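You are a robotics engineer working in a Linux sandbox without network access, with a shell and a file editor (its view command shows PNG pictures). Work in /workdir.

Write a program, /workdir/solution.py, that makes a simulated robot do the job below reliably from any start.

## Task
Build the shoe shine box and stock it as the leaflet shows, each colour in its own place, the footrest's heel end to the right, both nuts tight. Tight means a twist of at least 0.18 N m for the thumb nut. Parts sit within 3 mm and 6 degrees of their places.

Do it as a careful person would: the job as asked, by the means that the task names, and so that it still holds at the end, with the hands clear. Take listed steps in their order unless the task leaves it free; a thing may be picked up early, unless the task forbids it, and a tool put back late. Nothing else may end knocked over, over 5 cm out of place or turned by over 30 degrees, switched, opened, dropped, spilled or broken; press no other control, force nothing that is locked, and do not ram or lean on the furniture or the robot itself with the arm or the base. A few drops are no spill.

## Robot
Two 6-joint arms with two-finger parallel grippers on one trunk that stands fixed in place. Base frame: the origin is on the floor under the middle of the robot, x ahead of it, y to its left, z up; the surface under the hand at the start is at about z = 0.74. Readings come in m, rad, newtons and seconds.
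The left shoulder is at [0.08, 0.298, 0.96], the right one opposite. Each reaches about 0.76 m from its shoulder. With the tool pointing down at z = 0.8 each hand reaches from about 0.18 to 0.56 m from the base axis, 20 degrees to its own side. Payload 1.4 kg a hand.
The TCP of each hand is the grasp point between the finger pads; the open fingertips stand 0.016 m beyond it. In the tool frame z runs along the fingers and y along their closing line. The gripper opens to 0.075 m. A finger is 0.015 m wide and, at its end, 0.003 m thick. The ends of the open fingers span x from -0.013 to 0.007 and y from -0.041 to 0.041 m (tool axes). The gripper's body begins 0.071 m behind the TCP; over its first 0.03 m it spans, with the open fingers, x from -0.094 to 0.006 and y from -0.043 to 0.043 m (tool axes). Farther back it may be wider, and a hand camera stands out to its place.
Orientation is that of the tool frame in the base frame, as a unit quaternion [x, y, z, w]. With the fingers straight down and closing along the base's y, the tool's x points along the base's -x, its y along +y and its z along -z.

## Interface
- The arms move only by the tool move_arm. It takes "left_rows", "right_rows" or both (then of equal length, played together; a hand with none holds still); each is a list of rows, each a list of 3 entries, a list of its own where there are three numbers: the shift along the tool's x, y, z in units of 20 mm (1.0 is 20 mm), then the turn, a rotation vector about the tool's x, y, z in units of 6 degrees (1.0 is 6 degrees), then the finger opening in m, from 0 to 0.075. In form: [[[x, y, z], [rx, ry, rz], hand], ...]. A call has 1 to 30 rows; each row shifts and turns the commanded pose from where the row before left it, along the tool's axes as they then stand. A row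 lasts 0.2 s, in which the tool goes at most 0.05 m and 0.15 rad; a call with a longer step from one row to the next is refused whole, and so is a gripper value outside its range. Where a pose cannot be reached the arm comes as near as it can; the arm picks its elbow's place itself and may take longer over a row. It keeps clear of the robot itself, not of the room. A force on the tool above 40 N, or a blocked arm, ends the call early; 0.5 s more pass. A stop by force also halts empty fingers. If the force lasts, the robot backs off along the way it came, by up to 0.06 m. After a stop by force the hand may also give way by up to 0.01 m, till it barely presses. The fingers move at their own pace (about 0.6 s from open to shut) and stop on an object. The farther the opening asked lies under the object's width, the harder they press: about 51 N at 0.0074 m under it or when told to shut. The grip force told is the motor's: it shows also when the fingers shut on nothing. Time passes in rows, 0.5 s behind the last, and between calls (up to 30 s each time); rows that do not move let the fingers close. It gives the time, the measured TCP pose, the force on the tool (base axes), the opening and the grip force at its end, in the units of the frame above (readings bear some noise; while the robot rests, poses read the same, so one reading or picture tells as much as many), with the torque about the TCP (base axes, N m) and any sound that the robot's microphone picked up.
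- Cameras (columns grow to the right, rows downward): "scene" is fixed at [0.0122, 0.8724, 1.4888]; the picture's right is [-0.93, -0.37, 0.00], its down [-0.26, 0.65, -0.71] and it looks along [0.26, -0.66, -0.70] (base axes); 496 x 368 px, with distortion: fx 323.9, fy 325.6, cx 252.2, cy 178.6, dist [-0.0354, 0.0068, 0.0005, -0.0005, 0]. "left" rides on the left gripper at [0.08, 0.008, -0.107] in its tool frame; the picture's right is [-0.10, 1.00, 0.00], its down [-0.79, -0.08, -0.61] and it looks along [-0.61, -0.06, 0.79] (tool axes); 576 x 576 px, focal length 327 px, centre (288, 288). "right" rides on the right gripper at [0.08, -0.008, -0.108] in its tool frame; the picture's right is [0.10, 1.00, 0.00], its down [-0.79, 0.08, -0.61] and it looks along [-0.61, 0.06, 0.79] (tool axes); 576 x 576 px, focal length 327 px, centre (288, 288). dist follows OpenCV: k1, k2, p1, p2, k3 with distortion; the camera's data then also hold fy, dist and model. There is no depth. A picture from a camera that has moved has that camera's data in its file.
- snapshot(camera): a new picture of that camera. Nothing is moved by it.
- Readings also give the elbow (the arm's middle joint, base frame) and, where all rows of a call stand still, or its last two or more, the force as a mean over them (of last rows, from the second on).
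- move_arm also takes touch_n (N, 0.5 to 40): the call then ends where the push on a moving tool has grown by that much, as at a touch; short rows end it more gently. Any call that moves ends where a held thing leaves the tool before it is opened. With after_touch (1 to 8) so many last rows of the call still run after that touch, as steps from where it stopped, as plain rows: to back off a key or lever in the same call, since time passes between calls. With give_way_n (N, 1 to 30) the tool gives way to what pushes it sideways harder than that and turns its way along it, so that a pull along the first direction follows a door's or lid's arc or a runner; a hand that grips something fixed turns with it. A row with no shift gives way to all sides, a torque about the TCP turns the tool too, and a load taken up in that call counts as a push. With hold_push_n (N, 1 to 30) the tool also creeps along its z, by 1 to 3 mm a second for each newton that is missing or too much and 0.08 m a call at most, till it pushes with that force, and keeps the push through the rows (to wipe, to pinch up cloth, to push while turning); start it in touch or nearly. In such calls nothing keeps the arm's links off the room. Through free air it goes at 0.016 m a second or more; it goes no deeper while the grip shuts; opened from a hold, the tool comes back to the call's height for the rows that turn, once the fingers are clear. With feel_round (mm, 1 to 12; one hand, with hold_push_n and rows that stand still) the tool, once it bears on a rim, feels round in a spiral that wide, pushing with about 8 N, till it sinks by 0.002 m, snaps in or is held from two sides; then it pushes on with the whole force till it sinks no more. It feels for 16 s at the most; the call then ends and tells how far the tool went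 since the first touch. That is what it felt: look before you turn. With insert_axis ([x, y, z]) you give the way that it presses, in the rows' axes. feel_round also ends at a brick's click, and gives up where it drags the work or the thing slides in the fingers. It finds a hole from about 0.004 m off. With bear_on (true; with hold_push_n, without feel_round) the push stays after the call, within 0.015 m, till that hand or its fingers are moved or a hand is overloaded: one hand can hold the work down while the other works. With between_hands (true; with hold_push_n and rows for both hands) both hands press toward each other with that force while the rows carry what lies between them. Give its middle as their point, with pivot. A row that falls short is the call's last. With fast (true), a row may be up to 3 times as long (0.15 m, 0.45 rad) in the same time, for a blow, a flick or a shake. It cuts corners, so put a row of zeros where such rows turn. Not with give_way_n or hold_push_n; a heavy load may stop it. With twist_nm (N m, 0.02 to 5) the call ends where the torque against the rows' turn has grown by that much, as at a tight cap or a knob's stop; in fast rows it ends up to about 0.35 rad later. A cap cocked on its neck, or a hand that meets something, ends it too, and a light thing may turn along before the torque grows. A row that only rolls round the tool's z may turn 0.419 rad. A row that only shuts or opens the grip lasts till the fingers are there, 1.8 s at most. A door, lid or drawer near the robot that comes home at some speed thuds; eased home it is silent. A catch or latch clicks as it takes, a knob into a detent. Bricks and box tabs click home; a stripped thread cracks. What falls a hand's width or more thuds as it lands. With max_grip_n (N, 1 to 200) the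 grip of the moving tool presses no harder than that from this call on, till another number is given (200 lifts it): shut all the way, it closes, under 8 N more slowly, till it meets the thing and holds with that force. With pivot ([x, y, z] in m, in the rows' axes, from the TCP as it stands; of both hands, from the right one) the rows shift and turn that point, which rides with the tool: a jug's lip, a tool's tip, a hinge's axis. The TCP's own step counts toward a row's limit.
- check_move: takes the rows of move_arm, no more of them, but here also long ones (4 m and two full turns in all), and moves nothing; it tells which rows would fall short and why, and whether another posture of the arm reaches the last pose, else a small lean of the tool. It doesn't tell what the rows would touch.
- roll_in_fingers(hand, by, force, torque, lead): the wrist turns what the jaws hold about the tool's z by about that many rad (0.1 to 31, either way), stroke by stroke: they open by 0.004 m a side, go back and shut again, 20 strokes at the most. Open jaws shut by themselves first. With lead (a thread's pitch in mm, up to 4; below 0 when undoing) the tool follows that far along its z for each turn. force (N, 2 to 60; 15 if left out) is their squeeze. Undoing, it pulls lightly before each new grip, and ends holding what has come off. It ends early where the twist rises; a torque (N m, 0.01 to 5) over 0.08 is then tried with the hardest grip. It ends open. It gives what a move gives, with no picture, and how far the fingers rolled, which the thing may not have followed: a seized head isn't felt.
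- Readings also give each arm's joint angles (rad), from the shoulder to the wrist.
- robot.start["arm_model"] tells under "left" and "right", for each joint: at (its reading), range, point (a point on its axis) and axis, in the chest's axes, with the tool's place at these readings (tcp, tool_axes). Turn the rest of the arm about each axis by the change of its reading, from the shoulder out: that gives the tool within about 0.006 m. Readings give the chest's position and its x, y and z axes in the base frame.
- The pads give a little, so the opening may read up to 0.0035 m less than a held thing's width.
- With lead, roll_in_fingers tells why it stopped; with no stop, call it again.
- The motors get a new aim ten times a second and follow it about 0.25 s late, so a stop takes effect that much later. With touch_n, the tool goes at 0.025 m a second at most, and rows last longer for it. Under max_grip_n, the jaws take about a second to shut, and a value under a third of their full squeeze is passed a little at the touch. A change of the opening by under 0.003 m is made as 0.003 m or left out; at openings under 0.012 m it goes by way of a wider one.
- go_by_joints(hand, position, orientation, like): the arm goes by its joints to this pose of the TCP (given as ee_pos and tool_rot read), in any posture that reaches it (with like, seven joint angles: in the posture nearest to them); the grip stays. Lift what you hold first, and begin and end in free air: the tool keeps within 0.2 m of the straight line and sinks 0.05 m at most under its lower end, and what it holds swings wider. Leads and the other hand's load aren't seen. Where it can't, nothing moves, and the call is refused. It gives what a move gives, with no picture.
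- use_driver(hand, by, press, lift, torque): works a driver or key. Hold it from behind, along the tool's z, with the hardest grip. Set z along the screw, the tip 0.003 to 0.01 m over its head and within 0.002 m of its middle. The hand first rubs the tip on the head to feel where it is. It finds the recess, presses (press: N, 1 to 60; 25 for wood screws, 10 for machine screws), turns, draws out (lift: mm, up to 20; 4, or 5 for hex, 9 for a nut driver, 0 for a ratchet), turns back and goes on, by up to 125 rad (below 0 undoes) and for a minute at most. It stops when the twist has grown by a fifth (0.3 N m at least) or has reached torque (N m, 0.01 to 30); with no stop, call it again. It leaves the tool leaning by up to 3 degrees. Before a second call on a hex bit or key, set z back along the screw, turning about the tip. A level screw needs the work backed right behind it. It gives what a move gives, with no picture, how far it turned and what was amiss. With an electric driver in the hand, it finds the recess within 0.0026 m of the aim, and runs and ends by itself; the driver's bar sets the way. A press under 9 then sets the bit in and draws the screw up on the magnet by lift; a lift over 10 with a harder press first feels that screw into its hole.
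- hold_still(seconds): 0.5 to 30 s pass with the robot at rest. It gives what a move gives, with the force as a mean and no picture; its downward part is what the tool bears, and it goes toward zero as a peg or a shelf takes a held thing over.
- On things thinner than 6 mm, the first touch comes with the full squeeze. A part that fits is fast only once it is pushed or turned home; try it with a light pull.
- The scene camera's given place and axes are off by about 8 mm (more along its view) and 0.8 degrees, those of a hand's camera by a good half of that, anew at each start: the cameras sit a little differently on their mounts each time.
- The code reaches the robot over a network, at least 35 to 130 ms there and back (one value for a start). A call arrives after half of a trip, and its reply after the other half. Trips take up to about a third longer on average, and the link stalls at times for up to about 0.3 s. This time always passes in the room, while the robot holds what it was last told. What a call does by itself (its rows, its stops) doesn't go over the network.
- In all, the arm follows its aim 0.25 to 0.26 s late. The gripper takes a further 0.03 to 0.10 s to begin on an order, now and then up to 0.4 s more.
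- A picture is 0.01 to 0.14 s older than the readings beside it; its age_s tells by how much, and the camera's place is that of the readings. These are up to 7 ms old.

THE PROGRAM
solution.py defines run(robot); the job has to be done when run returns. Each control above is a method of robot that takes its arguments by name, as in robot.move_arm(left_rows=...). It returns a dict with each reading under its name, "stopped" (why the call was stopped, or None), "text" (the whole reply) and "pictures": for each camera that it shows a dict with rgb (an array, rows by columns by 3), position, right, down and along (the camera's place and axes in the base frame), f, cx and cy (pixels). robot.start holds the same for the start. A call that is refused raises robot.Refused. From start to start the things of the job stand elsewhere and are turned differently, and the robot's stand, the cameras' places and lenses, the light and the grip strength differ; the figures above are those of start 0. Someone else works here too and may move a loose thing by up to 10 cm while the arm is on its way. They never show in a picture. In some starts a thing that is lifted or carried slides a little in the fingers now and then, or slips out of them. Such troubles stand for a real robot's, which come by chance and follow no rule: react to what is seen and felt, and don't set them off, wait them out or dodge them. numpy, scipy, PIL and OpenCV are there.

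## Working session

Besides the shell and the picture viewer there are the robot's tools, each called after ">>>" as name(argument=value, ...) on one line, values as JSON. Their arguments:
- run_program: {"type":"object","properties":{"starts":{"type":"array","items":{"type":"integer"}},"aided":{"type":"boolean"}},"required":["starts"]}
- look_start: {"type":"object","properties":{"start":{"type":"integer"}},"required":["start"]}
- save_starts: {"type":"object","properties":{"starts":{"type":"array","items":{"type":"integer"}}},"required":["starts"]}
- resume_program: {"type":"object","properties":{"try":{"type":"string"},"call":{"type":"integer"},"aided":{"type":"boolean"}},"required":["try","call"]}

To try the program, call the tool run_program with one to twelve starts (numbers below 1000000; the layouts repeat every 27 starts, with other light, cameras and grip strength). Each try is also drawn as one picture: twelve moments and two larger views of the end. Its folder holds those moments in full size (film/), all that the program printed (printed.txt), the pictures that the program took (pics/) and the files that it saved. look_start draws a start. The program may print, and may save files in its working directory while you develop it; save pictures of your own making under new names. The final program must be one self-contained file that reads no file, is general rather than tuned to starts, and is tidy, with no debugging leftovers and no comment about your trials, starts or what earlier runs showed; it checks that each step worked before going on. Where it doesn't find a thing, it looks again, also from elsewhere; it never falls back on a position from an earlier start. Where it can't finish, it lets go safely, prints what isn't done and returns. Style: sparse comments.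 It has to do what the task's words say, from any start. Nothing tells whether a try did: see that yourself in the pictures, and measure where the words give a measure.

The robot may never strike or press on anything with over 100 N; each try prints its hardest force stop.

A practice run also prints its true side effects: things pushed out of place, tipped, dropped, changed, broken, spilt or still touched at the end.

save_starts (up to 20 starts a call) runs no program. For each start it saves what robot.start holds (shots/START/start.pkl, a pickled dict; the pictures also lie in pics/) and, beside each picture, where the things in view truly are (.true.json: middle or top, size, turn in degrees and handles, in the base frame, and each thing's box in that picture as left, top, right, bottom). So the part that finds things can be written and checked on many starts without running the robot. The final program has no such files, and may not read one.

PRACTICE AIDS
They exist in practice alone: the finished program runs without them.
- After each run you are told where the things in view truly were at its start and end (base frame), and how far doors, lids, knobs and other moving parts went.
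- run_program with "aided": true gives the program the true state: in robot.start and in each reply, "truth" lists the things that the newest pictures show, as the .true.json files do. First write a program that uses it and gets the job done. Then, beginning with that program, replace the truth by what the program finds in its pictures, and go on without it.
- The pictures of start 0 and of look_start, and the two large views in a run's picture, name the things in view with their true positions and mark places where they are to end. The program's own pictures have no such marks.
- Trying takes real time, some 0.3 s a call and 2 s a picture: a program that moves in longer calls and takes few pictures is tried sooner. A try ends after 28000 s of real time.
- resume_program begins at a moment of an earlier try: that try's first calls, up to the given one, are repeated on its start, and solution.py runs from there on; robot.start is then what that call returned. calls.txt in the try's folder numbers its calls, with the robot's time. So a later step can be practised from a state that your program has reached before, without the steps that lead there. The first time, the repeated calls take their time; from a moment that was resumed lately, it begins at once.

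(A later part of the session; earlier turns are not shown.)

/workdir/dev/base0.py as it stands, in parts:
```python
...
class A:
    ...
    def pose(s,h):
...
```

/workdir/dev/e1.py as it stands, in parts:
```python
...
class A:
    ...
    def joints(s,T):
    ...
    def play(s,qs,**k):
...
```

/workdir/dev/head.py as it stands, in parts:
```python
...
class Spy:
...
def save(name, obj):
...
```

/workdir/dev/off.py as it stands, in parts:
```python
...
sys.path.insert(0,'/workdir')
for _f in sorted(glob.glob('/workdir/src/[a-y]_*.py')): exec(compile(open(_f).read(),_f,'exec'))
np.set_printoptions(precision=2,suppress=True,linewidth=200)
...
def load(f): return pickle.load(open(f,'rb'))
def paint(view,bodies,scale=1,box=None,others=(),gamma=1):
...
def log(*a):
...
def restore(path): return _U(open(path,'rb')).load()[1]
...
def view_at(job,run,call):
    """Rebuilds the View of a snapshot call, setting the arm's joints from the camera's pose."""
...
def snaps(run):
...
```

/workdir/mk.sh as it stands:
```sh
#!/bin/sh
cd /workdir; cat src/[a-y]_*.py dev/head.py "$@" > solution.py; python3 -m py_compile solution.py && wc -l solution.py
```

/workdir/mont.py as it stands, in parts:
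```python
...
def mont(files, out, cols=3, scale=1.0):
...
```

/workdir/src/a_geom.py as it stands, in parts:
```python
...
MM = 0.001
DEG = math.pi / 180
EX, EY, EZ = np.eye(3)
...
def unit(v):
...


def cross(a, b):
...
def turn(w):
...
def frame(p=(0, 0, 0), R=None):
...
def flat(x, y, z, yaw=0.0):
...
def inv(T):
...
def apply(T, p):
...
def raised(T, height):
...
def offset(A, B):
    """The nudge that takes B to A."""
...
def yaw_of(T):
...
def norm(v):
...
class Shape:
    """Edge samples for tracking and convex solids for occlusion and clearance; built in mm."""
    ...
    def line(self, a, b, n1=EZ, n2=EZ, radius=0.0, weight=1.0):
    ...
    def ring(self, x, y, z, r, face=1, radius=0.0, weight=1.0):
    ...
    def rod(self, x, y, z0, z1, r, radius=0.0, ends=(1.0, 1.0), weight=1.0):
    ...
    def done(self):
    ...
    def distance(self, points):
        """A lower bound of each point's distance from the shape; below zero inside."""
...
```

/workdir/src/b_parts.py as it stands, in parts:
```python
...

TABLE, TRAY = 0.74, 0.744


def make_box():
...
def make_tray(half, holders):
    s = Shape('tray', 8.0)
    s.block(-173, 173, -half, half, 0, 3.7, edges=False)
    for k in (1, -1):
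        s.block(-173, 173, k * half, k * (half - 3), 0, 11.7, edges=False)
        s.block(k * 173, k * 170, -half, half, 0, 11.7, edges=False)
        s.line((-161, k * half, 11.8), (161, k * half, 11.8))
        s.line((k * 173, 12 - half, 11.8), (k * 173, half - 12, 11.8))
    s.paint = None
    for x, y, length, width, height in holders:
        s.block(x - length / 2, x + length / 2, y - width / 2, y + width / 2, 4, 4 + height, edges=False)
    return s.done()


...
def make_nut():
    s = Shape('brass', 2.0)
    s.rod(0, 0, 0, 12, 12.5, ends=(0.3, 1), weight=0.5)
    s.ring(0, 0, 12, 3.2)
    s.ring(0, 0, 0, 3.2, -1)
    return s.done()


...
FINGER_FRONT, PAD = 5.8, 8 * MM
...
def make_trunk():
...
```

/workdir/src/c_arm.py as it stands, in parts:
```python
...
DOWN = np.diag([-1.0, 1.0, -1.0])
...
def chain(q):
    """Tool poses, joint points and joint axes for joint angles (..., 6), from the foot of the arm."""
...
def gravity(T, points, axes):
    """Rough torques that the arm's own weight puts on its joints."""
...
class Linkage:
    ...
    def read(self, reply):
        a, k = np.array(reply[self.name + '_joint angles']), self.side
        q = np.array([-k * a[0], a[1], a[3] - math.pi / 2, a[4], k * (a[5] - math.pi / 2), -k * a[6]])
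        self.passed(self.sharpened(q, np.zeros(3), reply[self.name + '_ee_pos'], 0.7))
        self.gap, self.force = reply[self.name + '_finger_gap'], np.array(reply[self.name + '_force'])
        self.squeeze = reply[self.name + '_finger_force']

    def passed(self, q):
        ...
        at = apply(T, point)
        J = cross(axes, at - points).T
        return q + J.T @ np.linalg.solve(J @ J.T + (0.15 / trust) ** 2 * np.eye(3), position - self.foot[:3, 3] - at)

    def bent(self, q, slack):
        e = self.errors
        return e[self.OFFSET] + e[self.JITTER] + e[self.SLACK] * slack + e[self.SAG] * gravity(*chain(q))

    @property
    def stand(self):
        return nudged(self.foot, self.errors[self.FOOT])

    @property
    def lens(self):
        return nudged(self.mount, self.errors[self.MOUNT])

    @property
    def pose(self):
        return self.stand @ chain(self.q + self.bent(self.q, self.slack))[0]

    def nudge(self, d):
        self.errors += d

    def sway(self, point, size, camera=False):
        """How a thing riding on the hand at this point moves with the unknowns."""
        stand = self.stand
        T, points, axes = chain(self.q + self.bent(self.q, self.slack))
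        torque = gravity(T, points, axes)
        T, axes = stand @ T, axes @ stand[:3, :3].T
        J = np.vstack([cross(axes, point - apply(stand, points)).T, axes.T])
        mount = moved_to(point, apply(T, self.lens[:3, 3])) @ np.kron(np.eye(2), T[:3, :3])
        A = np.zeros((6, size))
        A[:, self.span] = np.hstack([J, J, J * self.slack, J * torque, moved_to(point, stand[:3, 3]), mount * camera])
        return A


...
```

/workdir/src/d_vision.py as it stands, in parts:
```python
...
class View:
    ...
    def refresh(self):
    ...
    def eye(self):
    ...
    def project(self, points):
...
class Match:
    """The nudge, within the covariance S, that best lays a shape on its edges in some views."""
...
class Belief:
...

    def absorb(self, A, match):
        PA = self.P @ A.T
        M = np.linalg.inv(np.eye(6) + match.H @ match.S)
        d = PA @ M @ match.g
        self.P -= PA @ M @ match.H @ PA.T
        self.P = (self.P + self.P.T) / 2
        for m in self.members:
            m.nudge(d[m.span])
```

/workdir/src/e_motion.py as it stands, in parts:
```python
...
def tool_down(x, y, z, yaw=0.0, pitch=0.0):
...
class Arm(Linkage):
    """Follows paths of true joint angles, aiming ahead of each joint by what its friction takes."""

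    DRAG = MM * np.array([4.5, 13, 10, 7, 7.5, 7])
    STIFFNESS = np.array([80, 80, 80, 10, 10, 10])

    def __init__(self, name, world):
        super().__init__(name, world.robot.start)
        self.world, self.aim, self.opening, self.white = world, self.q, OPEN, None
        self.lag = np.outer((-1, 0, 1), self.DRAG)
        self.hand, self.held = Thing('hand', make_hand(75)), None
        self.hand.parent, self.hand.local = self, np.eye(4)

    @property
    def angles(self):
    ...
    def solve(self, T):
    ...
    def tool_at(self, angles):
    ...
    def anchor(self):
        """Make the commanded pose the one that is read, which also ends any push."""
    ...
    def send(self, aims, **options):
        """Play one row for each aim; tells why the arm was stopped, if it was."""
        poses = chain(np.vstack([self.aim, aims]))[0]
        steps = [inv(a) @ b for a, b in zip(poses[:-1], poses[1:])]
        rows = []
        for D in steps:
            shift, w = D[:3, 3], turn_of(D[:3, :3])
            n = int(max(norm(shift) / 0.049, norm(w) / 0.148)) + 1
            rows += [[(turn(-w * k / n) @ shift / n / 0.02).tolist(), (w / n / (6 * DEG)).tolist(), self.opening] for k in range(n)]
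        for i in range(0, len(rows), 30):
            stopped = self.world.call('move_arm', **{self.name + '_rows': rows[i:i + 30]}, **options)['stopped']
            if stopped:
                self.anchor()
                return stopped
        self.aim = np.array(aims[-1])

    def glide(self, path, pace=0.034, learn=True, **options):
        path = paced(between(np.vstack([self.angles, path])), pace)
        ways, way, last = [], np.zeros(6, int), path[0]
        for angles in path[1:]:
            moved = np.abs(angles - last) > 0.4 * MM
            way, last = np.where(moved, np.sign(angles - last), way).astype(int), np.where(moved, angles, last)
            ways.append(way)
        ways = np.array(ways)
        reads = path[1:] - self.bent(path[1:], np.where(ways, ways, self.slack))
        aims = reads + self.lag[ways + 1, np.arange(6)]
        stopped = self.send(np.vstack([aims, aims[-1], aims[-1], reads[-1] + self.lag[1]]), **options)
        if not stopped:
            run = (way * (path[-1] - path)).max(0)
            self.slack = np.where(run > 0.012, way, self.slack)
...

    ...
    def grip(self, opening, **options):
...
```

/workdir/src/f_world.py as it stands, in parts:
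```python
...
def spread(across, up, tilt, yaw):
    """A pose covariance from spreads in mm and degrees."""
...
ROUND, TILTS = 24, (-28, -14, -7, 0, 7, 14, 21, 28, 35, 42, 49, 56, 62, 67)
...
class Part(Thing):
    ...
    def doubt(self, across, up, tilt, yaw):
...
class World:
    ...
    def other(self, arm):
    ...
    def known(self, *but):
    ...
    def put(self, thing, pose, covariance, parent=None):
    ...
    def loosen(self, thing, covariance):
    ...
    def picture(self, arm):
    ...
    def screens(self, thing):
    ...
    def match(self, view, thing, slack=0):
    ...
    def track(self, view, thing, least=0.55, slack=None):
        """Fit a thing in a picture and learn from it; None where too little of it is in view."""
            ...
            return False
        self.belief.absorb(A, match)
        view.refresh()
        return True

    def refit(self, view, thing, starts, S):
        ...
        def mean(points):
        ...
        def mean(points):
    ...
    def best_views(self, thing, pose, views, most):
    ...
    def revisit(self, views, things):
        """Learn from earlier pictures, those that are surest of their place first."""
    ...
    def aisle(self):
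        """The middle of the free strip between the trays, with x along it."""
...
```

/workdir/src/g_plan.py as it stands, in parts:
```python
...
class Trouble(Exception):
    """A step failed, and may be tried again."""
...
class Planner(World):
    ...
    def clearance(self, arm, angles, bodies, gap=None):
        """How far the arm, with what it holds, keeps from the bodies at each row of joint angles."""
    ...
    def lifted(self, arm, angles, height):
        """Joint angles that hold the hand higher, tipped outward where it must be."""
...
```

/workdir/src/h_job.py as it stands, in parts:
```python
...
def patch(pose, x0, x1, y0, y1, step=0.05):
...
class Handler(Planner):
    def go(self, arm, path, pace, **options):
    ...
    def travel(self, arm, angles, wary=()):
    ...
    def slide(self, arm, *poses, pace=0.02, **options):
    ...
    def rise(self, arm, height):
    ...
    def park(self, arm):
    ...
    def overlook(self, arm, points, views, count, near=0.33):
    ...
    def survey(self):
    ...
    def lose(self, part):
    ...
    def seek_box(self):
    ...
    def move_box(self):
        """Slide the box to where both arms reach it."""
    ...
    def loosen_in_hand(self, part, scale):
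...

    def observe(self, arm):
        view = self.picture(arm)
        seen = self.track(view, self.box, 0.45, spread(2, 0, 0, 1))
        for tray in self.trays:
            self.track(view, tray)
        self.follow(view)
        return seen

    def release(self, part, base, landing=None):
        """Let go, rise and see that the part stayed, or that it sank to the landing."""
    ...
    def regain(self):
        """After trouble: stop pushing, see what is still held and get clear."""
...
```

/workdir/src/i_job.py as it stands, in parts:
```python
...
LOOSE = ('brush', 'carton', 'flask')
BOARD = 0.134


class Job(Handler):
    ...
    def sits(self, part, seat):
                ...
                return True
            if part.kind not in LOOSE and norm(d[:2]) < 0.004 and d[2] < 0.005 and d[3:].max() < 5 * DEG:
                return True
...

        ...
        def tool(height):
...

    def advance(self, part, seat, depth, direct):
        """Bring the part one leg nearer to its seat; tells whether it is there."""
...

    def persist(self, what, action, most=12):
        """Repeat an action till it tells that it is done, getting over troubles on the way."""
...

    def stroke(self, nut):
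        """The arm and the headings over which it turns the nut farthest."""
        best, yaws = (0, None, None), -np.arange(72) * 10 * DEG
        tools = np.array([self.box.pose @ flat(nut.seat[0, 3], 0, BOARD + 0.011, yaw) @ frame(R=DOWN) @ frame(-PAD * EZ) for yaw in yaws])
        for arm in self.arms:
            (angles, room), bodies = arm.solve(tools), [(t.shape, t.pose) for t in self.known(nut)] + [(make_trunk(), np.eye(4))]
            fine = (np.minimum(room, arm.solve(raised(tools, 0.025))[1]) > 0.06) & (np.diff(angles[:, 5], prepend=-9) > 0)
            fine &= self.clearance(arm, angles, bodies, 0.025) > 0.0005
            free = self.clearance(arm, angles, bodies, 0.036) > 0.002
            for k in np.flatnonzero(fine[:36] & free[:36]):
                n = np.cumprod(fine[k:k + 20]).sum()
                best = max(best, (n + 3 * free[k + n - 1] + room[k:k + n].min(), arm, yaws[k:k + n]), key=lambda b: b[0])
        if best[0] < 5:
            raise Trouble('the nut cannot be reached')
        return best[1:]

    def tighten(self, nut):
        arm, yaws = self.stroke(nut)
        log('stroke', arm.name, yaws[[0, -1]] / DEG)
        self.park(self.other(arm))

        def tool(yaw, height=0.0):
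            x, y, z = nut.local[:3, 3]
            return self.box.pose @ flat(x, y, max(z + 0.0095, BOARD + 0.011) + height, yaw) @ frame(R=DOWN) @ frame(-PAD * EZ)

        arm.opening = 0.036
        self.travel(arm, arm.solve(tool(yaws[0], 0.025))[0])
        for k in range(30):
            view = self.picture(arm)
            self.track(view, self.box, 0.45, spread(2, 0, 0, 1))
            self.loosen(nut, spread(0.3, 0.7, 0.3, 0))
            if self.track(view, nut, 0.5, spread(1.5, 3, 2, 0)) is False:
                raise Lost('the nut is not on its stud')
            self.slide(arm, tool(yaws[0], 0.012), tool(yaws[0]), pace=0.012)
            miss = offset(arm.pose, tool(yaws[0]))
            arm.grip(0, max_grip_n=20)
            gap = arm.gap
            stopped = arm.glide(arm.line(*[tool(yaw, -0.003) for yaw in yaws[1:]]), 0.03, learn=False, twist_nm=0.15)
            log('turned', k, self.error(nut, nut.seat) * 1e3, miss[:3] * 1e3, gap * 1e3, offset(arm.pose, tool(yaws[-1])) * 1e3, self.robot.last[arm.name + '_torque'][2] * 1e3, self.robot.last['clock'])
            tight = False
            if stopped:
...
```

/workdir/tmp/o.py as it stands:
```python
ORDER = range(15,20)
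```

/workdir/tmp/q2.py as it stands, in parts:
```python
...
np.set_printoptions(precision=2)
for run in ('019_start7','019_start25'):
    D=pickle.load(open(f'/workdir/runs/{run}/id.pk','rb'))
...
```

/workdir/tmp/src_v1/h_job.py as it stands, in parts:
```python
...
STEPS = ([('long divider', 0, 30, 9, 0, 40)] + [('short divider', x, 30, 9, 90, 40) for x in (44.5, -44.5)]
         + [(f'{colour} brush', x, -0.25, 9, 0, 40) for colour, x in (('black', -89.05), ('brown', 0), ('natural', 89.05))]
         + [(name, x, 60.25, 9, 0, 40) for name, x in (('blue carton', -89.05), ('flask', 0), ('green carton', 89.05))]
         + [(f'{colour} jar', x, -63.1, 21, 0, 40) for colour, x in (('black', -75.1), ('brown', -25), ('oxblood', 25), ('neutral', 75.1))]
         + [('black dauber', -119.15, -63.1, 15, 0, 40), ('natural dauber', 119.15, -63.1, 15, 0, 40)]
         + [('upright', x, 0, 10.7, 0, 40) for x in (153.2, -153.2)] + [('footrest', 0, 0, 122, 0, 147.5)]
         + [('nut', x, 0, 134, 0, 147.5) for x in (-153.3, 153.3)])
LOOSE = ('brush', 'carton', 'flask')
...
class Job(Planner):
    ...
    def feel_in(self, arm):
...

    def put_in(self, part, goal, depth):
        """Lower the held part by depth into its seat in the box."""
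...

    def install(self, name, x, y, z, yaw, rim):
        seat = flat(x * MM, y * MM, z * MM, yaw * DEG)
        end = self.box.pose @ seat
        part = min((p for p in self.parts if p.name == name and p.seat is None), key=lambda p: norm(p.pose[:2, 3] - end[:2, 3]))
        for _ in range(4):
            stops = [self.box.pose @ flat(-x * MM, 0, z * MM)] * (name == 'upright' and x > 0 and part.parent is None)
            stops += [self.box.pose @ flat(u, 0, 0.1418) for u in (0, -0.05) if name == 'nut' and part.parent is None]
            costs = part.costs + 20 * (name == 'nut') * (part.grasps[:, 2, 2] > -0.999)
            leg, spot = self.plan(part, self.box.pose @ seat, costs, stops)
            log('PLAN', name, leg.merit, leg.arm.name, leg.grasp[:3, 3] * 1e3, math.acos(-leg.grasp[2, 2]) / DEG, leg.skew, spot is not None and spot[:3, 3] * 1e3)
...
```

View /workdir/tmp/a.png

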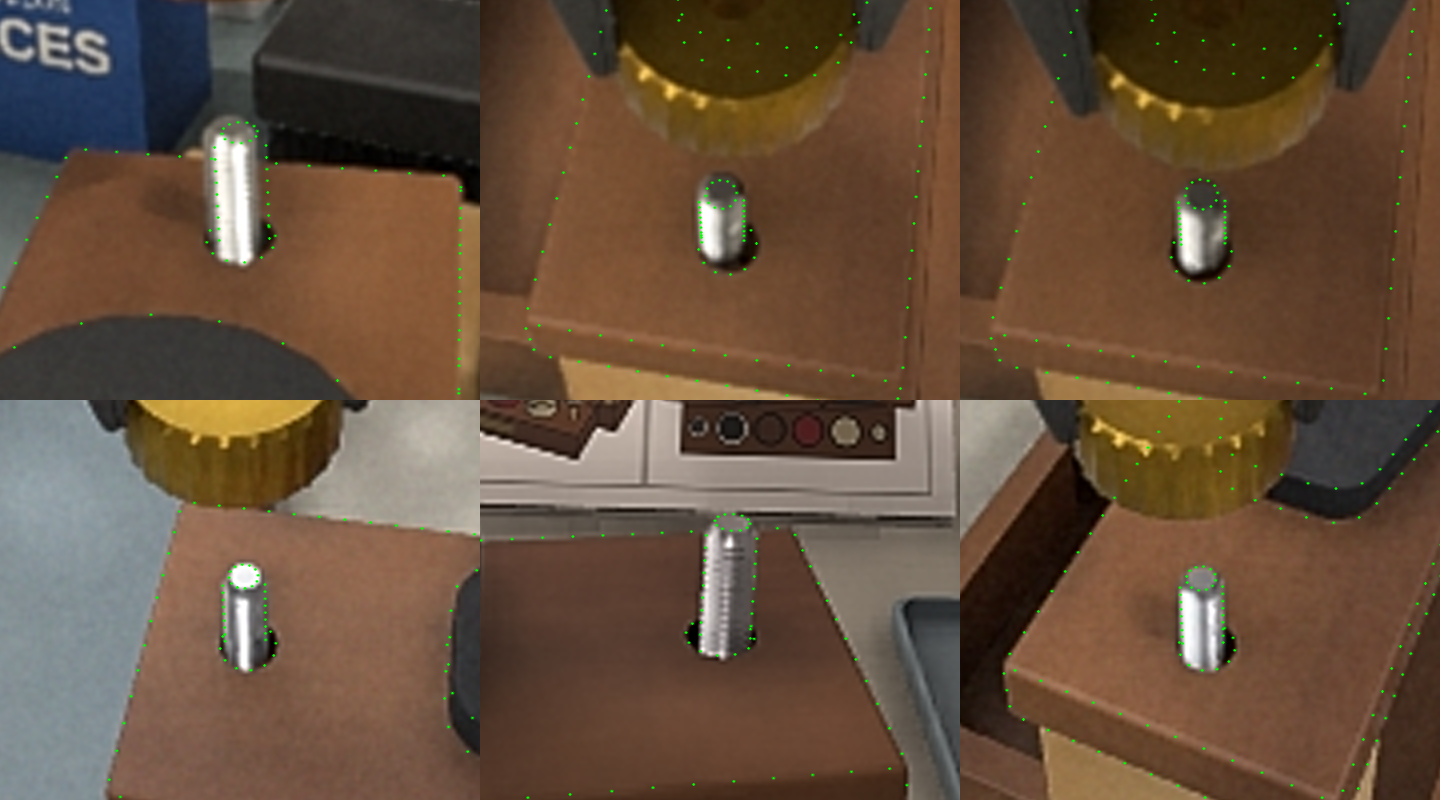

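```bash
cd /workdir && export OMP_NUM_THREADS=1 && cat > tmp/q.py <<'E'
exec(open('/workdir/dev/off.py').read())
VERBOSE=False
ims=[]
def nutshape(r,h=12,rs=None,hole=3.1):
    s = Shape('brass', 2.0); rs=rs or r
    s.rod(0, 0, 0, h, rs, ends=(0.3, 0), weight=0.5); s.ring(0,0,h,r); s.ring(0, 0, h, hole); return s.done()
cases=[('018_start7','s18',137,'tray'),('018_start7','s19',458,'tray'),('018_start25','s18',142,'tray'),('018_start25','fail',420,'tray'),('018_start7','s19',457,-1),('018_start7','s20',628,1),('018_start25','s20',615,1)]
for run,pk,c,k in cases:
    c=min(x for x in snaps(run) if x>=c)
    job=restore(f'runs/{run}/{pk}.pk'); job.left.gap=job.right.gap=0.037
    v=view_at(job,run,c); fr=job.parts[0]
    job.track(v,job.box); job.track(v,job.trays[0])
    nuts=[p for p in job.parts if p.kind=='nut']; nut=min(nuts,key=lambda p:norm(p.pose[:3,3]-v.tool[:3,3]))
    if k!='tray':
        job.loosen(fr,spread(.7,1,.5,.1)); job.track(v,fr); base=fr.pose@flat(k*.1533,0,.012)
    else: base=flat(*nut.pose[:2,3],job.trays[0].pose[2,3]+.004)
    print(run,c,k)
    for r,rs in ((12.3,12.6),(12.5,12.5),(12.5,12.9),(12.75,12.75),(13,13)):
        m=Match([v],nutshape(r,12,rs),base,spread(3,4,.3,0),job.screens(nut))
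        print('  ',r,rs,round(m.quality,2),(inv(base)@m.pose)[:3,3]*1e3)
        if (r,rs)==(12.5,12.9): best=m
    u=v.size-1-v.project(best.pose[:3,3]); x,y=int(u[0]),int(u[1])
    ims.append(paint(v,[(best.shape,best.pose)],5,(x-36,y-42,x+36,y+30)))
mont(ims,'/workdir/tmp/a.png',4,1)
E
python3 tmp/q.py
```

```text
018_start7 138 tray
   12.3 12.6 0.75 [-0.74  1.22  5.3 ]
   12.5 12.5 0.75 [-0.72  0.85  4.31]
   12.5 12.9 0.76 [-0.59  0.67  4.02]
   12.75 12.75 0.73 [-0.62 -0.01  2.4 ]
   13 13 0.73 [-0.51 -0.96  0.32]
018_start7 459 tray
   12.3 12.6 0.81 [-1.8   2.69  2.37]
   12.5 12.5 0.79 [-1.3  2.   1.7]
   12.5 12.9 0.82 [-0.67  1.15  0.99]
   12.75 12.75 0.76 [-0.28  0.56  0.4 ]
   13 13 0.76 [ 0.86 -0.94 -0.99]
018_start25 143 tray
   12.3 12.6 0.95 [-0.94  0.2   1.42]
   12.5 12.5 0.93 [ 0.1  -0.52 -0.31]
   12.5 12.9 0.94 [ 0.42 -0.71 -0.76]
   12.75 12.75 0.95 [ 2.03 -1.82 -3.35]
   13 13 0.95 [ 3.75 -2.97 -6.09]
018_start25 423 tray
   12.3 12.6 0.91 [-3.04 -1.81 -0.81]
   12.5 12.5 0.93 [-1.94  0.07 -2.  ]
   12.5 12.9 0.93 [-2.07 -0.15 -1.87]
   12.75 12.75 0.92 [-0.68  2.22 -3.36]
   13 13 0.92 [ 0.55  4.35 -4.71]
018_start7 457 -1
   12.3 12.6 0.81 [ 2.43 -1.16  4.35]
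   12.5 12.5 0.8 [ 1.84 -0.81  3.02]
   12.5 12.9 0.79 [ 1.46 -0.52  2.32]
   12.75 12.75 0.78 [ 0.74 -0.04  0.66]
   13 13 0.79 [-0.75  0.97 -2.38]
018_start7 628 1
   12.3 12.6 0.8 [ 2.43 -1.01  1.9 ]
   12.5 12.5 0.78 [ 1.17 -1.74 -0.44]
   12.5 12.9 0.81 [ 1.28 -1.68 -0.28]
   12.75 12.75 0.84 [-0.33 -2.59 -3.22]
   13 13 0.87 [-1.85 -3.5  -6.14]
018_start25 619 1
   12.3 12.6 0.8 [1.12 1.42 3.07]
   12.5 12.5 0.7 [3.27 1.85 5.89]
   12.5 12.9 0.76 [0.89 1.58 2.57]
   12.75 12.75 0.71 [2.42 1.65 4.21]
   13 13 0.73 [0.97 1.49 1.64]
```

View /workdir/tmp/a.png

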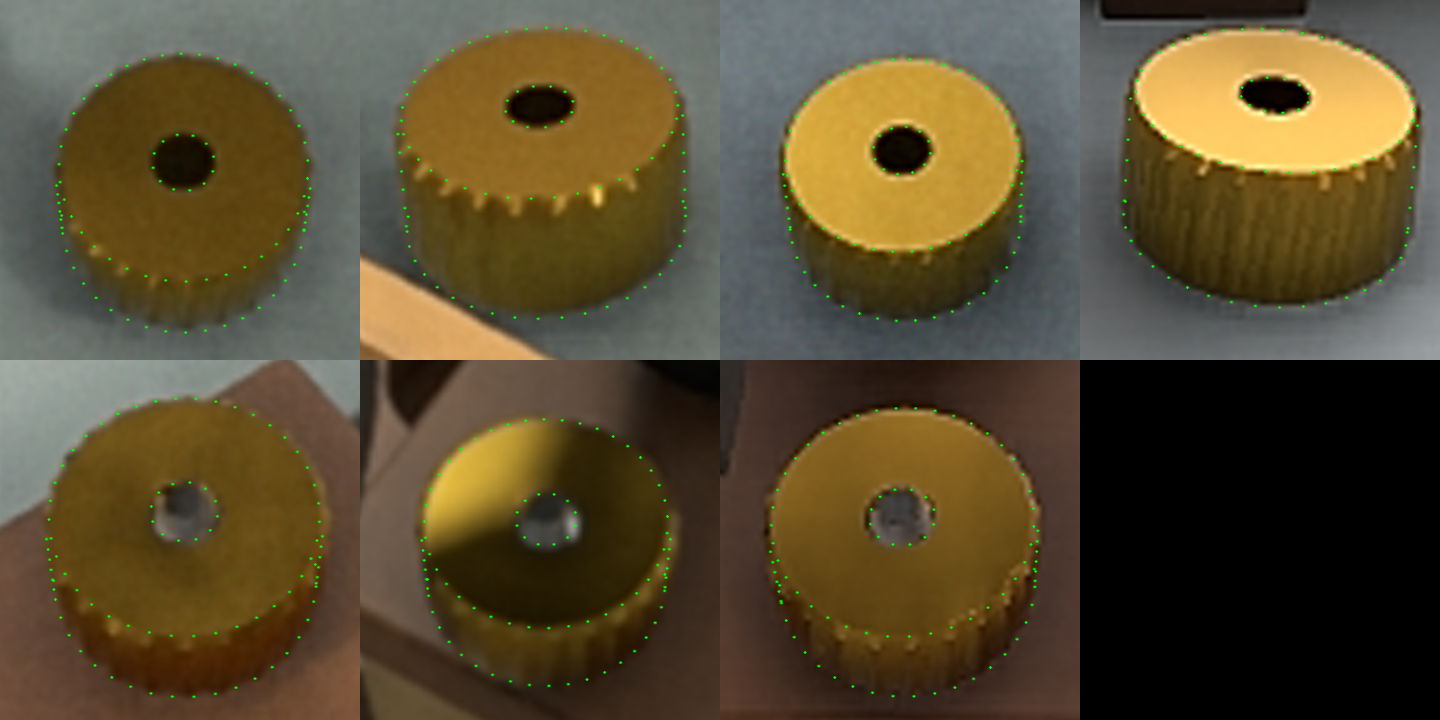

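```bash
cd /workdir && export OMP_NUM_THREADS=1 && python3 - <<'E'
s=open('tmp/q2.py').read()
s=s[:s.index("for run in ('019")]
s+='''
ps=np.exp(np.linspace(np.log(.5),np.log(30),1500)); P={k:0 for k in ('cart','aim','q','row')}; cr=[]; byn={1:[],3:[],6:[]}
for run in ('019_start7','019_start25'):
    D=pickle.load(open(f'/workdir/runs/{run}/id.pk','rb'))
    for arm in ('left','right'):
        d=[x for x in D if x[0]==arm]
        R=np.array([least_squares(sim,[0,5,2,2],args=(d,j,1),bounds=([-20,0,.1,0],[20,40,40,30])).fun for j in range(6)]).T
        T,pts,ax=chain(d[0][2]); J=np.vstack([cross(ax,T[:3,3]-pts).T,ax.T]); d=d[2:]
        C=R@J.T; A=np.array([x[4] for x in d]); Q=np.array([x[5] for x in d]); X=chain(A)[0][:,:3,3]*1e3
        rows=np.array([(inv(chain(x[3])[0])@chain(x[4])[0])[:3,3]/x[1] for x in d])*1e3
        def pw(r,x): return np.abs(np.exp(2j*np.pi*x[None]/ps[:,None])@((r-r.mean())/r.std()))**2/len(r)
        P['cart']+=sum(pw(C[:,k],X[:,k]) for k in range(3))/12
        P['row']+=sum(pw((C[:,:3]@T[:3,:3])[:,k],rows[:,k]) for k in range(3))/12
        P['aim']+=sum(pw(R[:,k],A[:,k]*1e3) for k in range(6))/24
        P['q']+=sum(pw(R[:,k],Q[:,k]*1e3) for k in range(6))/24
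        cr+=[(x[6]-x[5])*np.sign(x[4]-x[5])*1e3 for x in d if (x[6]!=x[5]).any()]
        for x,c in zip(d,C): byn[x[1]].append(c)
for k,p in P.items(): print(k,ps[p.argmax()],p.max(),np.median(p))
print(np.mean(cr,0),np.std(cr,0),len(cr))
for n in byn: print(n,np.std(byn[n],0))
'''
open('tmp/q3.py','w').write(s)
E
python3 tmp/q3.py
```

```text
cart 0.7073275554056714 1.8724494719618867 1.1404522944912285
aim 2.667632005182206 1.637367696563001 1.0164907657898934
q 0.5669390264227315 1.7400749901919645 1.0029919013029165
row 1.7903464179084587 1.8103252424445084 1.0084281600972966
[ 0.17  0.07  0.13  0.26 -0.09 -0.02] [0.81 0.73 0.63 0.89 0.77 0.76] 111
1 [0.66 0.59 0.85 1.93 3.38 1.83]
3 [0.68 0.59 0.81 2.12 3.27 2.17]
6 [0.73 0.59 0.85 2.27 3.44 2.22]
```

```bash
cd /workdir && export OMP_NUM_THREADS=1 && ls runs/*/box.pk && cat > tmp/q.py <<'E'
exec(open('/workdir/dev/off.py').read())
for f in sorted(glob.glob('runs/*/box.pk')):
    try: job=restore(f)
    except Exception as e: print(f,repr(e)[:50]); continue
    job.__class__=Job
    print(f,'aisle',job.aisle[:2,3]*1e3,round(yaw_of(job.aisle)/DEG),'box',job.box.pose[:2,3]*1e3,round(yaw_of(job.box.pose)/DEG),(inv(job.aisle)@job.box.pose)[:2,3]*1e3)
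    for arm in job.arms:
        p=apply(job.box.pose,(-arm.side*.1533,0,.146)); r=unit((p-arm.stand[:3,3])*(1,1,0)); out=[]
        for lean in (0,2,4,6):
            tools=np.array([frame(p,turn(cross(r,EZ)*lean*DEG))@flat(0,0,0,y*DEG)@frame(R=DOWN)@frame(-PAD*EZ) for y in range(-180,180,5)])
            ok=np.minimum(arm.solve(tools)[1],arm.solve(raised(tools,.007))[1])>.025
            out.append(max(len(s) for s in ''.join('x' if o else ' ' for o in np.r_[ok,ok]).split(' '))*5)
        print('   ',arm.name,round(norm((p-arm.stand[:3,3])[:2]),3),out)
E
python3 tmp/q.py
```

```text
runs/012_start14/box.pk
runs/012_start25/box.pk
runs/012_start26/box.pk
runs/016_start14/box.pk
runs/016_start26/box.pk
runs/017_start0/box.pk
runs/017_start25/box.pk
runs/017_start7/box.pk
runs/018_start25/box.pk
runs/018_start7/box.pk
runs/012_start14/box.pk aisle [545.73 -35.93] 0 box [478.5  -16.79] -91 [-67.22  19.18]
    left 0.453 [105, 245, 245, 245]
    right 0.435 [240, 240, 240, 240]
runs/012_start25/box.pk aisle [ 474.01 -149.39] -16 box [ 448.32 -120.78] -86 [-32.61  20.39]
    left 0.461 [80, 245, 245, 245]
    right 0.403 [245, 245, 245, 245]
runs/012_start26/box.pk aisle [ 498.64 -115.13] -4 box [429.58 -86.  ] -93 [-70.99  24.05]
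    left 0.437 [240, 240, 240, 240]
    right 0.374 [245, 245, 245, 245]
runs/016_start14/box.pk aisle [545.85 -42.54] 0 box [465.12 -18.61] -89 [-80.61  24.31]
    left 0.438 [240, 240, 240, 240]
    right 0.427 [240, 240, 240, 240]
runs/016_start26/box.pk aisle [ 499.17 -115.61] -4 box [434.22 -88.42] -94 [-66.79  22.28]
    left 0.446 [240, 240, 240, 240]
    right 0.376 [245, 245, 245, 245]
runs/017_start0/box.pk aisle [350.48 213.34] 14 box [350.41 191.57] -96 [ -5.36 -21.1 ]
    left 0.308 [250, 250, 250, 250]
    right 0.441 [245, 245, 245, 245]
runs/017_start25/box.pk aisle [ 472.91 -149.94] -16 box [ 444.56 -118.41] -86 [-35.98  22.43]
    left 0.457 [85, 245, 245, 245]
    right 0.398 [245, 245, 245, 245]
runs/017_start7/box.pk aisle [459.72  15.74] -6 box [395.3    1.38] -93 [-62.62 -20.82]
    left 0.366 [245, 245, 245, 245]
    right 0.364 [245, 245, 245, 245]
runs/018_start25/box.pk aisle [ 474.3  -150.97] -16 box [ 427.72 -117.63] -98 [-54.02  19.06]
    left 0.469 [65, 85, 245, 245]
    right 0.351 [245, 245, 245, 245]
runs/018_start7/box.pk aisle [459.21  12.25] -6 box [413.06   4.43] -87 [-45.12 -12.47]
    left 0.369 [245, 250, 250, 250]
    right 0.397 [240, 240, 245, 245]
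```

```bash
cd /workdir && rm -rf tmp/src_v2 && cp -r src tmp/src_v2 && cat > dev/ed.py <<'E'
def sub(path, old, new, n=1):
    path = '/workdir/src/' + path + '.py'; s = open(path).read()
    assert s.count(old) == n, (path, s.count(old), old)
    open(path, 'w').write(s.replace(old, new))
def cut(path, start, end, new):
    path = '/workdir/src/' + path + '.py'; s = open(path).read()
    assert s.count(start) == 1, (path, s.count(start), start)
    i = s.index(start); j = len(s) if end is None else s.index(end, i + 1)
    open(path, 'w').write(s[:i] + new + s[j:])
E
cat > tmp/e.py <<'E'
exec(open('/workdir/dev/ed.py').read())
sub('b_parts', '''    s.paint = None
    s.rod(0, 0, 111, 137, 2.9, ends=(0, 0.7), weight=0.7)
''', '''    s.paint, s.step = None, 1.5
    s.rod(0, 0, 111, 136.8, 2.95, ends=(0, 0), weight=0.8)
    s.ring(0, 0, STUD[2] / MM, 2, weight=1.3)
''')
sub('b_parts', 'TABLE, TRAY = 0.74, 0.744\n', 'TABLE, TRAY = 0.74, 0.744\nSTUD = 137.8 * MM * EZ\n')
sub('b_parts', '''    s.rod(0, 0, 0, 12, 12.5, ends=(0.3, 1), weight=0.5)
    s.ring(0, 0, 12, 3.2)
    s.ring(0, 0, 0, 3.2, -1)
''', '''    s.rod(0, 0, 0.4, 11.6, 12.85, ends=(0, 0), weight=0.5)
    for z, face, weight in ((0, -1, 0.4), (12, 1, 1)):
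        s.ring(0, 0, z, 12.55, face, weight=weight)
        s.ring(0, 0, z, 3.1, face)
''')
sub('c_arm', '''        self.gap, self.force = reply[self.name + '_finger_gap'], np.array(reply[self.name + '_force'])
        self.squeeze = reply[self.name + '_finger_force']
''', '''        self.gap, self.twist = reply[self.name + '_finger_gap'], reply[self.name + '_torque'][2]
        self.force, self.squeeze = np.array(reply[self.name + '_force']), reply[self.name + '_finger_force']  #D
''')
sub('c_arm', '''    def sway(self, point, size, camera=False):
        """How a thing riding on the hand at this point moves with the unknowns."""
        stand = self.stand
        T, points, axes = chain(self.q + self.bent(self.q, self.slack))
        torque = gravity(T, points, axes)
        T, axes = stand @ T, axes @ stand[:3, :3].T
        J = np.vstack([cross(axes, point - apply(stand, points)).T, axes.T])
''', '''    def rates(self, point):
        """How a thing riding on the hand at this point moves with the joints."""
        stand, (_, points, axes) = self.stand, chain(self.angles)
        axes = axes @ stand[:3, :3].T
        return np.vstack([cross(axes, point - apply(stand, points)).T, axes.T])

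    def sway(self, point, size, camera=False):
        """How it moves with the unknowns."""
        stand, T, J, torque = self.stand, self.pose, self.rates(point), gravity(*chain(self.angles))
''')
sub('c_arm', '''    @property
    def pose(self):
        return self.stand @ chain(self.q + self.bent(self.q, self.slack))[0]
''', '''    @property
    def angles(self):
        return self.q + self.bent(self.q, self.slack)

    @property
    def pose(self):
        return self.stand @ chain(self.angles)[0]
''')
sub('e_motion', '''    @property
    def angles(self):
        return self.q + self.bent(self.q, self.slack)

''', '')
sub('e_motion', '''    DRAG = MM * np.array([4.5, 13, 10, 7, 7.5, 7])
    STIFFNESS = np.array([80, 80, 80, 10, 10, 10])

''', '')
sub('e_motion', '''        self.lag = np.outer((-1, 0, 1), self.DRAG)
''', '''        self.drag, self.bias = MM * np.array([5.3, 13.5, 8, 6, 6.7, 6.6]), np.zeros(6)
''')
cut('e_motion', '        ways, way, last = [], np.zeros(6, int), path[0]', '        return stopped\n\n    def line', '''        runs, run, last = [], np.zeros(6), path[0]
        for angles in path[1:]:
            step = (angles - last) * (np.abs(angles - last) > 0.4 * MM)
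            run, last = step + run * (step * run >= 0), last + step
            runs.append(run)
        ways, far = np.sign(runs), np.abs(run) > 0.012
        reads = path[1:] - self.bent(path[1:], np.where(ways, ways, self.slack))
        aims = reads + ways * self.drag * np.interp(np.abs(runs), (0, 0.006, 0.06), (0.55, 0.95, 1.15))
        stopped = self.send(np.vstack([aims, aims[-1], aims[-1], reads[-1]]) + self.bias, **options)
        if not stopped:
            self.slack = np.where(far, ways[-1], self.slack)
            miss = learn * far * np.clip(reads[-1] - self.q, -0.008, 0.008)
            self.bias += 0.18 * miss
            self.drag += 0.06 * miss * ways[-1]
''')
sub('d_vision', '''    def absorb(self, A, match):
        PA = self.P @ A.T
        M = np.linalg.inv(np.eye(6) + match.H @ match.S)
        d = PA @ M @ match.g
        self.P -= PA @ M @ match.H @ PA.T
''', '''    def absorb(self, A, H, g):
        """Learn from the normal equations of a measured nudge."""
        PA = self.P @ A.T
        M = np.linalg.inv(np.eye(6) + H @ (A @ PA + self.FLOOR))
        d = PA @ M @ g
        self.P -= PA @ M @ H @ PA.T
''')
sub('f_world', '''        self.belief.absorb(A, match)
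        view.refresh()
        return True
''', '''        keep = np.eye(6)
        if thing in self.parts:
            # The size of a small thing in the picture tells little of its distance.
            ray = np.r_[apply(thing.pose, thing.shape.middle) - view.eye, 0, 0, 0]
            ray *= norm(ray) / view.f / thing.shape.reach * (2 if thing.holder else 1)
            keep -= np.outer(match.H @ ray, ray) / (1 + ray @ match.H @ ray)
        self.belief.absorb(A, keep @ match.H, keep @ match.g)
        view.refresh()
        return True

    def touch(self, thing, base, point):
        """Learn that the thing's underside rests on this point of the base."""
        point, size, H = apply(base.pose, point), len(self.belief.P), np.diag([0, 0, 1 / 0.0003, 0, 0, 0]) ** 2
        self.belief.absorb(thing.sway(point, size) - base.sway(point, size), H, H[2] * apply(inv(thing.pose), point)[2])
''')
sub('h_job', '''    def observe(self, arm):
        view = self.picture(arm)
        seen = self.track(view, self.box, 0.45, spread(2, 0, 0, 1))
        for tray in self.trays:
            self.track(view, tray)
''', '''    def observe(self, arm, mates=()):
        view = self.picture(arm)
        seen = self.track(view, self.box, 0.45, spread(2, 0, 0, 1))
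        for thing in self.trays + list(mates):
            self.track(view, thing)
''')
sub('i_job', '''[('footrest', 0, 0, 122, 0, 147.5)]
         + [('nut', x, 0, 141, 0, 147.5) for x in (-153.3, 153.3)])''', '''[('footrest', 0, 0, 122, 0, 148.8)]
         + [('nut', x, 0, 141, 0, 148.8) for x in (-153.3, 153.3)])''')
cut('i_job', '    def put_in(self', '    def advance(', '''    def mates(self, part, goal):
        """The fitted parts on which this one is to sit; they have some play."""
        kinds = {'footrest': ['upright'], 'nut': ['footrest', 'upright']}.get(part.kind, [])
        mates = [p for kind in kinds for p in self.parts if p.kind == kind and p.seat is not None and p.seat[0, 3] * goal[0, 3] >= 0]
        for mate in mates:
            self.put(mate, self.box.pose @ mate.seat, spread(0.2, 0.3, 0.55, 0.6) if mate.kind == 'upright' else spread(1.3, 0.3, 0.2, 0.5), self.box)
        return mates

    def alight(self, part, goal, height, tolerance, beyond):
        """Inch the wrist till the part is in line, then lower it past the height by the shoulder alone."""
        arm, scale = part.holder, np.array([1, 1, 0 if part.folds == ROUND else 0.7 * part.shape.hi[:2].max()])
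        for left in range(10, -1, -1):
            d, J = self.error(part, goal), np.kron(np.eye(2), self.box.pose[:3, :3].T) @ arm.rates(part.pose[:3, 3])
            above, fall = d[2] - height, J[:, 1] / J[2, 1]
            miss, A = (d - fall * above)[[0, 1, 5]] * scale, (J - np.outer(fall, J[2]))[[0, 1, 5], 3:] * scale[:, None]
            step = -np.linalg.solve(A.T @ A + 1e-4 * np.eye(3), A.T @ miss)
            step *= np.abs(step) * np.linalg.norm(A, axis=0) > tolerance * (1.5 - 0.07 * left)
            log('  inch', miss * 1e3, above * 1e3, step * 1e3)
            if left and (norm(miss) > 0.005 or not 0.0015 < above < 0.01):
                self.slide(arm, self.box.pose @ raised(goal, height + 0.005) @ inv(part.local), learn=False)
            elif left and step.any():
                self.go(arm, [arm.angles + np.r_[0, 0, 0, np.clip(step, -0.015, 0.015)]], 0.02, learn=False)
            else:
                break
        self.go(arm, [arm.angles - np.eye(6)[1] * max(above + beyond, 0) / J[2, 1]], 0.004, learn=False)

    def put_in(self, part, seat, depth):
        """Lower the held part by depth into its seat in the box, and let go."""
        arm, loose, goal = part.holder, part.kind in LOOSE, seat

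        def error():
            return self.error(part, goal)

        def tool(height):
            return self.box.pose @ raised(goal, height) @ inv(part.local)

        def hover():
            return self.lifted(arm, arm.solve(tool(depth + 0.005))[0], 0.024)

        self.travel(arm, hover())
        for _ in range(5):
            mates = self.mates(part, seat)
            if self.observe(arm, mates) is False:
                self.seek_box()
                raise Trouble('the box had moved')
            if arm.solve(np.array([tool(0), tool(depth)]))[1].min() < 0.01:
                raise Trouble(f'the {part.name} cannot be put in as it is held')
            self.slide(arm, tool(depth + 0.005))
            self.observe(arm, mates)
            if part.kind == 'nut':
                goal = frame(apply(mates[-1].local, STUD) - depth * EZ, seat[:3, :3])
            log('low', error() * 1e3, *[apply(m.local, STUD) * 1e3 for m in mates if m.kind == 'upright'])
            self.alight(part, goal, depth, 0.0012 if loose else 0.00035, 0.007)
            log('tried', error() * 1e3, arm.force)
            if depth - 0.003 < error()[2] < depth + 0.005 and not loose and part.kind != 'nut':
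                self.feel_in(arm)
                log('felt', error() * 1e3, arm.force)
            if loose and error()[2] < depth - 0.003:
                self.slide(arm, tool(0.005), pace=0.008, learn=False)
                self.observe(arm)
                if error()[2] < 0.01:
                    self.alight(part, goal, 0, 0.0007, 0.003)
            for sink in (0.004, 0.025):
                if 0.002 + 0.1 * sink < error()[2] < depth - 0.003:
                    self.slide(arm, tool(-sink), pace=0.008, learn=False)
                    log('down', error() * 1e3, arm.force)
            self.loosen(self.box, spread(0.4, 0, 0, 0.15))
            self.loosen_in_hand(part, 0.4)
            self.observe(arm, mates)
            log('seen', error() * 1e3)
            if error()[2] < (0.004 if loose else max(0.004, depth - 0.012)) and norm(error()[:2]) < 0.004:
                return self.release(part, self.box, goal)
            if part.kind == 'nut' and abs(error()[2] - depth) < 0.004:
                self.touch(part, mates[-1], STUD)
                log('touched', error() * 1e3)
            arm.anchor()
            self.slide(arm, raised(arm.pose, max(0.008, depth + 0.005 - error()[2])), arm.tool_at(hover()), pace=0.012, learn=False)
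        raise Trouble(f'the {part.name} does not go in')

''')
cut('i_job', '    def stroke(self', None, '''    def stroke(self, nut):
        """The arm that turns the nut farthest in one go, and the poses of its tool on the way."""
        best, middle = (0, None, None), np.r_[nut.pose[:2, 3], TABLE + BOARD + 0.012]
        bodies = [(t.shape, t.pose) for t in self.known(nut)] + [(make_trunk(), np.eye(4))]
        for arm, lean in itertools.product(self.arms, range(7)):
            base = frame(middle, turn(unit(cross(middle - arm.stand[:3, 3], EZ)) * lean * DEG))
            tools = np.array([base @ tool_down(0, 0, PAD, -yaw) for yaw in range(0, 720, 10)])
            angles, room = arm.solve(tools)
            fine = (np.minimum(room, arm.solve(raised(tools, 0.009))[1]) > 0.025) & (np.diff(angles[:, 5], prepend=-9) > 0)
            fine &= self.clearance(arm, angles, bodies, 0.026) > 0.0005
            free = self.clearance(arm, angles, bodies, NUT_GAP) > 0.001
            for k in np.flatnonzero(fine[:36] & free[:36]):
                n = np.cumprod(fine[k:k + 19]).sum()
                best = max(best, (n + 3 * free[k + n - 1] + room[k:k + n].min() - 0.3 * lean ** 2, arm, tools[k:k + n]), key=lambda b: b[0])
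        if best[0] < 5:
            raise Trouble('the nut cannot be reached')
        return best[1:]

    def nut_height(self, arm, nut):
        """Look at the nut on its stud; tells how far it is above the footrest."""
        view, mates = self.picture(arm), self.mates(nut, nut.seat)
        if self.track(view, self.box, 0.45, spread(2, 0, 0, 1)) is False:
            self.seek_box()
            raise Trouble('the box had moved')
        self.track(view, mates[0])
        hole = mates[0].pose @ flat(nut.seat[0, 3], 0, 0.012)
        self.put(nut, raised(hole, 0.003), spread(0.7, 4, 0.6, 0), self.box)
        if self.track(view, nut, 0.45) is False:
            self.lose(nut)
            raise Trouble('the nut is not on its stud')
        log('nut at', offset(nut.pose, hole) * 1e3)
        return nut.pose[2, 3] - hole[2, 3]

    def snug(self, arm, nut):
        """Turn on in small steps with a firm grip; tells whether the nut got tight."""
        arm.grip(0, max_grip_n=200)
        axis, start, lead, twists = frame(nut.pose[:3, 3]), arm.pose, arm.q + arm.bias - arm.angles, [0]
        for k in range(1, 14):
            angles, room = arm.solve(axis @ flat(0, 0, 0, -0.045 * k) @ inv(axis) @ start)
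            if room < 0.01 or arm.send([angles + lead] * 3):
                break
            twists.append(arm.twist)
            log('snug', offset(arm.pose, start) * 1e3, (arm.aim - arm.q) * 1e3, arm.twist * 1e3, arm.force)
            if twists[-1] > 0.37 and sum(twists[-2:]) > 0.68:
                return True
        return False

    def tighten(self, nut):
        arm, tools = self.stroke(nut)
        log('stroke', arm.name, len(tools), math.acos(-tools[0][2, 2]) / DEG)
        self.park(self.other(arm))
        arm.opening, before = NUT_GAP, nut.pose[:3, 3]
        self.travel(arm, self.lifted(arm, arm.solve(tools[0])[0], 0.035))
        height = self.nut_height(arm, nut)
        tools = frame((nut.pose[:3, 3] - before) * (1, 1, 0)) @ tools
        self.slide(arm, raised(tools[0], 0.018), tools[0], pace=0.012)
        for k in range(500 // len(tools)):
            arm.grip(0, max_grip_n=20)
            if abs(arm.gap - 0.026) > 0.004:
                raise Trouble('the nut was missed')
            stopped = arm.glide(arm.line(*raised(tools[1:], -0.003)), 0.044, learn=False, twist_nm=0.15)
            reached = min(range(len(tools)), key=lambda i: abs(offset(arm.pose, tools[i])[5]))
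            height -= PITCH * reached / 36
            log('turned', k, reached, height * 1e3, arm.gap * 1e3, offset(arm.pose, tools[reached]) * 1e3, arm.twist * 1e3)
            if stopped and height > 0.003 and self.nut_height(arm, nut) > 0.004:
                # It binds above the footrest: ease it back rather than force the thread.
                arm.glide(arm.line(*tools[reached::-1]), 0.03, learn=False)
            elif stopped and self.snug(arm, nut):
                arm.anchor()
                arm.grip(NUT_GAP)
                self.rise(arm, 0.035)
                log('TIGHT')
                return self.nut_height(arm, nut) < 0.004
            elif stopped:
                arm.anchor()
            arm.grip(NUT_GAP)
            reached = min(range(len(tools)), key=lambda i: abs(offset(arm.pose, tools[i])[5]))
            self.slide(arm, *raised(tools[reached:0:-1], 0.009), tools[0], pace=0.044)
        raise Trouble('the nut does not get tight')

    def inspect(self):
        """Look the box over, and mark what no longer sits in its place."""
        views, seated = [], [p for p in self.parts if p.seat is not None and p.kind in LOOSE + ('jar', 'dauber')]
        for arm in self.arms:
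            self.overlook(arm, patch(self.box.pose, *sorted((0.03 * arm.side, -0.14 * arm.side)), -0.08, 0.08, 0.04), views, 2, 0.22)
        for part in seated:
            self.loosen(part, part.doubt(1.5, 0.5, 0.5, 2))
        self.revisit(views, lambda view: [self.box] + seated)
        for part in seated:
            quality = Match(self.best_views(part, part.pose, views, 3), part.shape, part.pose, part.doubt(0.5, 0.5, 0.5, 0.5), self.screens(part)).quality
            log('INSPECT', part.name, f'{quality:.2f}', min((self.error(part, part.seat @ t) for t in part.twins), key=norm) * 1e3)
            if quality < 0.35:
                self.lose(part)
            elif not self.sits(part, part.seat):
                part.seat = None
        return True
''')
sub('i_job', 'BOARD = 0.134\n', 'BOARD, PITCH, NUT_GAP = 0.134, 0.001, 0.038\n')
cut('i_job', '    def install(self', '    def stroke(', '''    def install(self, name, x, y, z, yaw, rim):
        seat = flat(x * MM, y * MM, z * MM, yaw * DEG)
        if any(np.array_equal(p.seat, seat) for p in self.parts):
            return
        end = apply(self.box.pose, seat[:3, 3])
        part = min((p for p in self.parts if p.name == name and p.seat is None), key=lambda p: 9 if p.local is None else norm(p.pose[:3, 3] - end))
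        self.persist(name, lambda troubles: self.advance(part, seat, (rim - z) * MM, troubles % 3 < 2) and (name != 'nut' or self.tighten(part)))

''')
sub('i_job', '''            if part.kind not in LOOSE and norm(d[:2]) < 0.004 and d[2] < 0.005 and d[3:].max() < 5 * DEG:''',
 '''            if part.kind not in LOOSE and norm(d[:2]) < 0.005 and d[2] < (0.01 if part.kind == 'nut' else 0.005) and d[3:].max() < 5 * DEG:''')
E
python3 tmp/e.py && cat > dev/x6.py <<'E'
def run(robot):
    job = Job(Spy(robot))
    views = job.survey()
    log('missing', [p.name for p in job.parts if p.local is None])
    job.persist('box', lambda _: job.move_box()); save('box', job)
    bad = []
    for i in ORDER:
        try:
            if i == 'i': job.persist('inspection', lambda _: job.inspect()); save('insp', job); continue
            n = CALLS[0]; job.install(*STEPS[i])
            if CALLS[0] > n: save(f's{i + 1}', job)
        except Lost as e:
            log('FAIL', i, repr(e)); bad.append(str(e)); save('fail', job)
            if any(a.held for a in job.arms) or i in (0, 15, 16, 17): break
            job.regain()
    for arm in job.arms: job.park(arm)
    print('failed', bad, f'{time.time() - T0:.0f}s')
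E
echo "ORDER = [*range(15), 'i', *range(20)]" > tmp/o.py; ./mk.sh dev/x6.py tmp/o.py
```

```text
2415 solution.py
```

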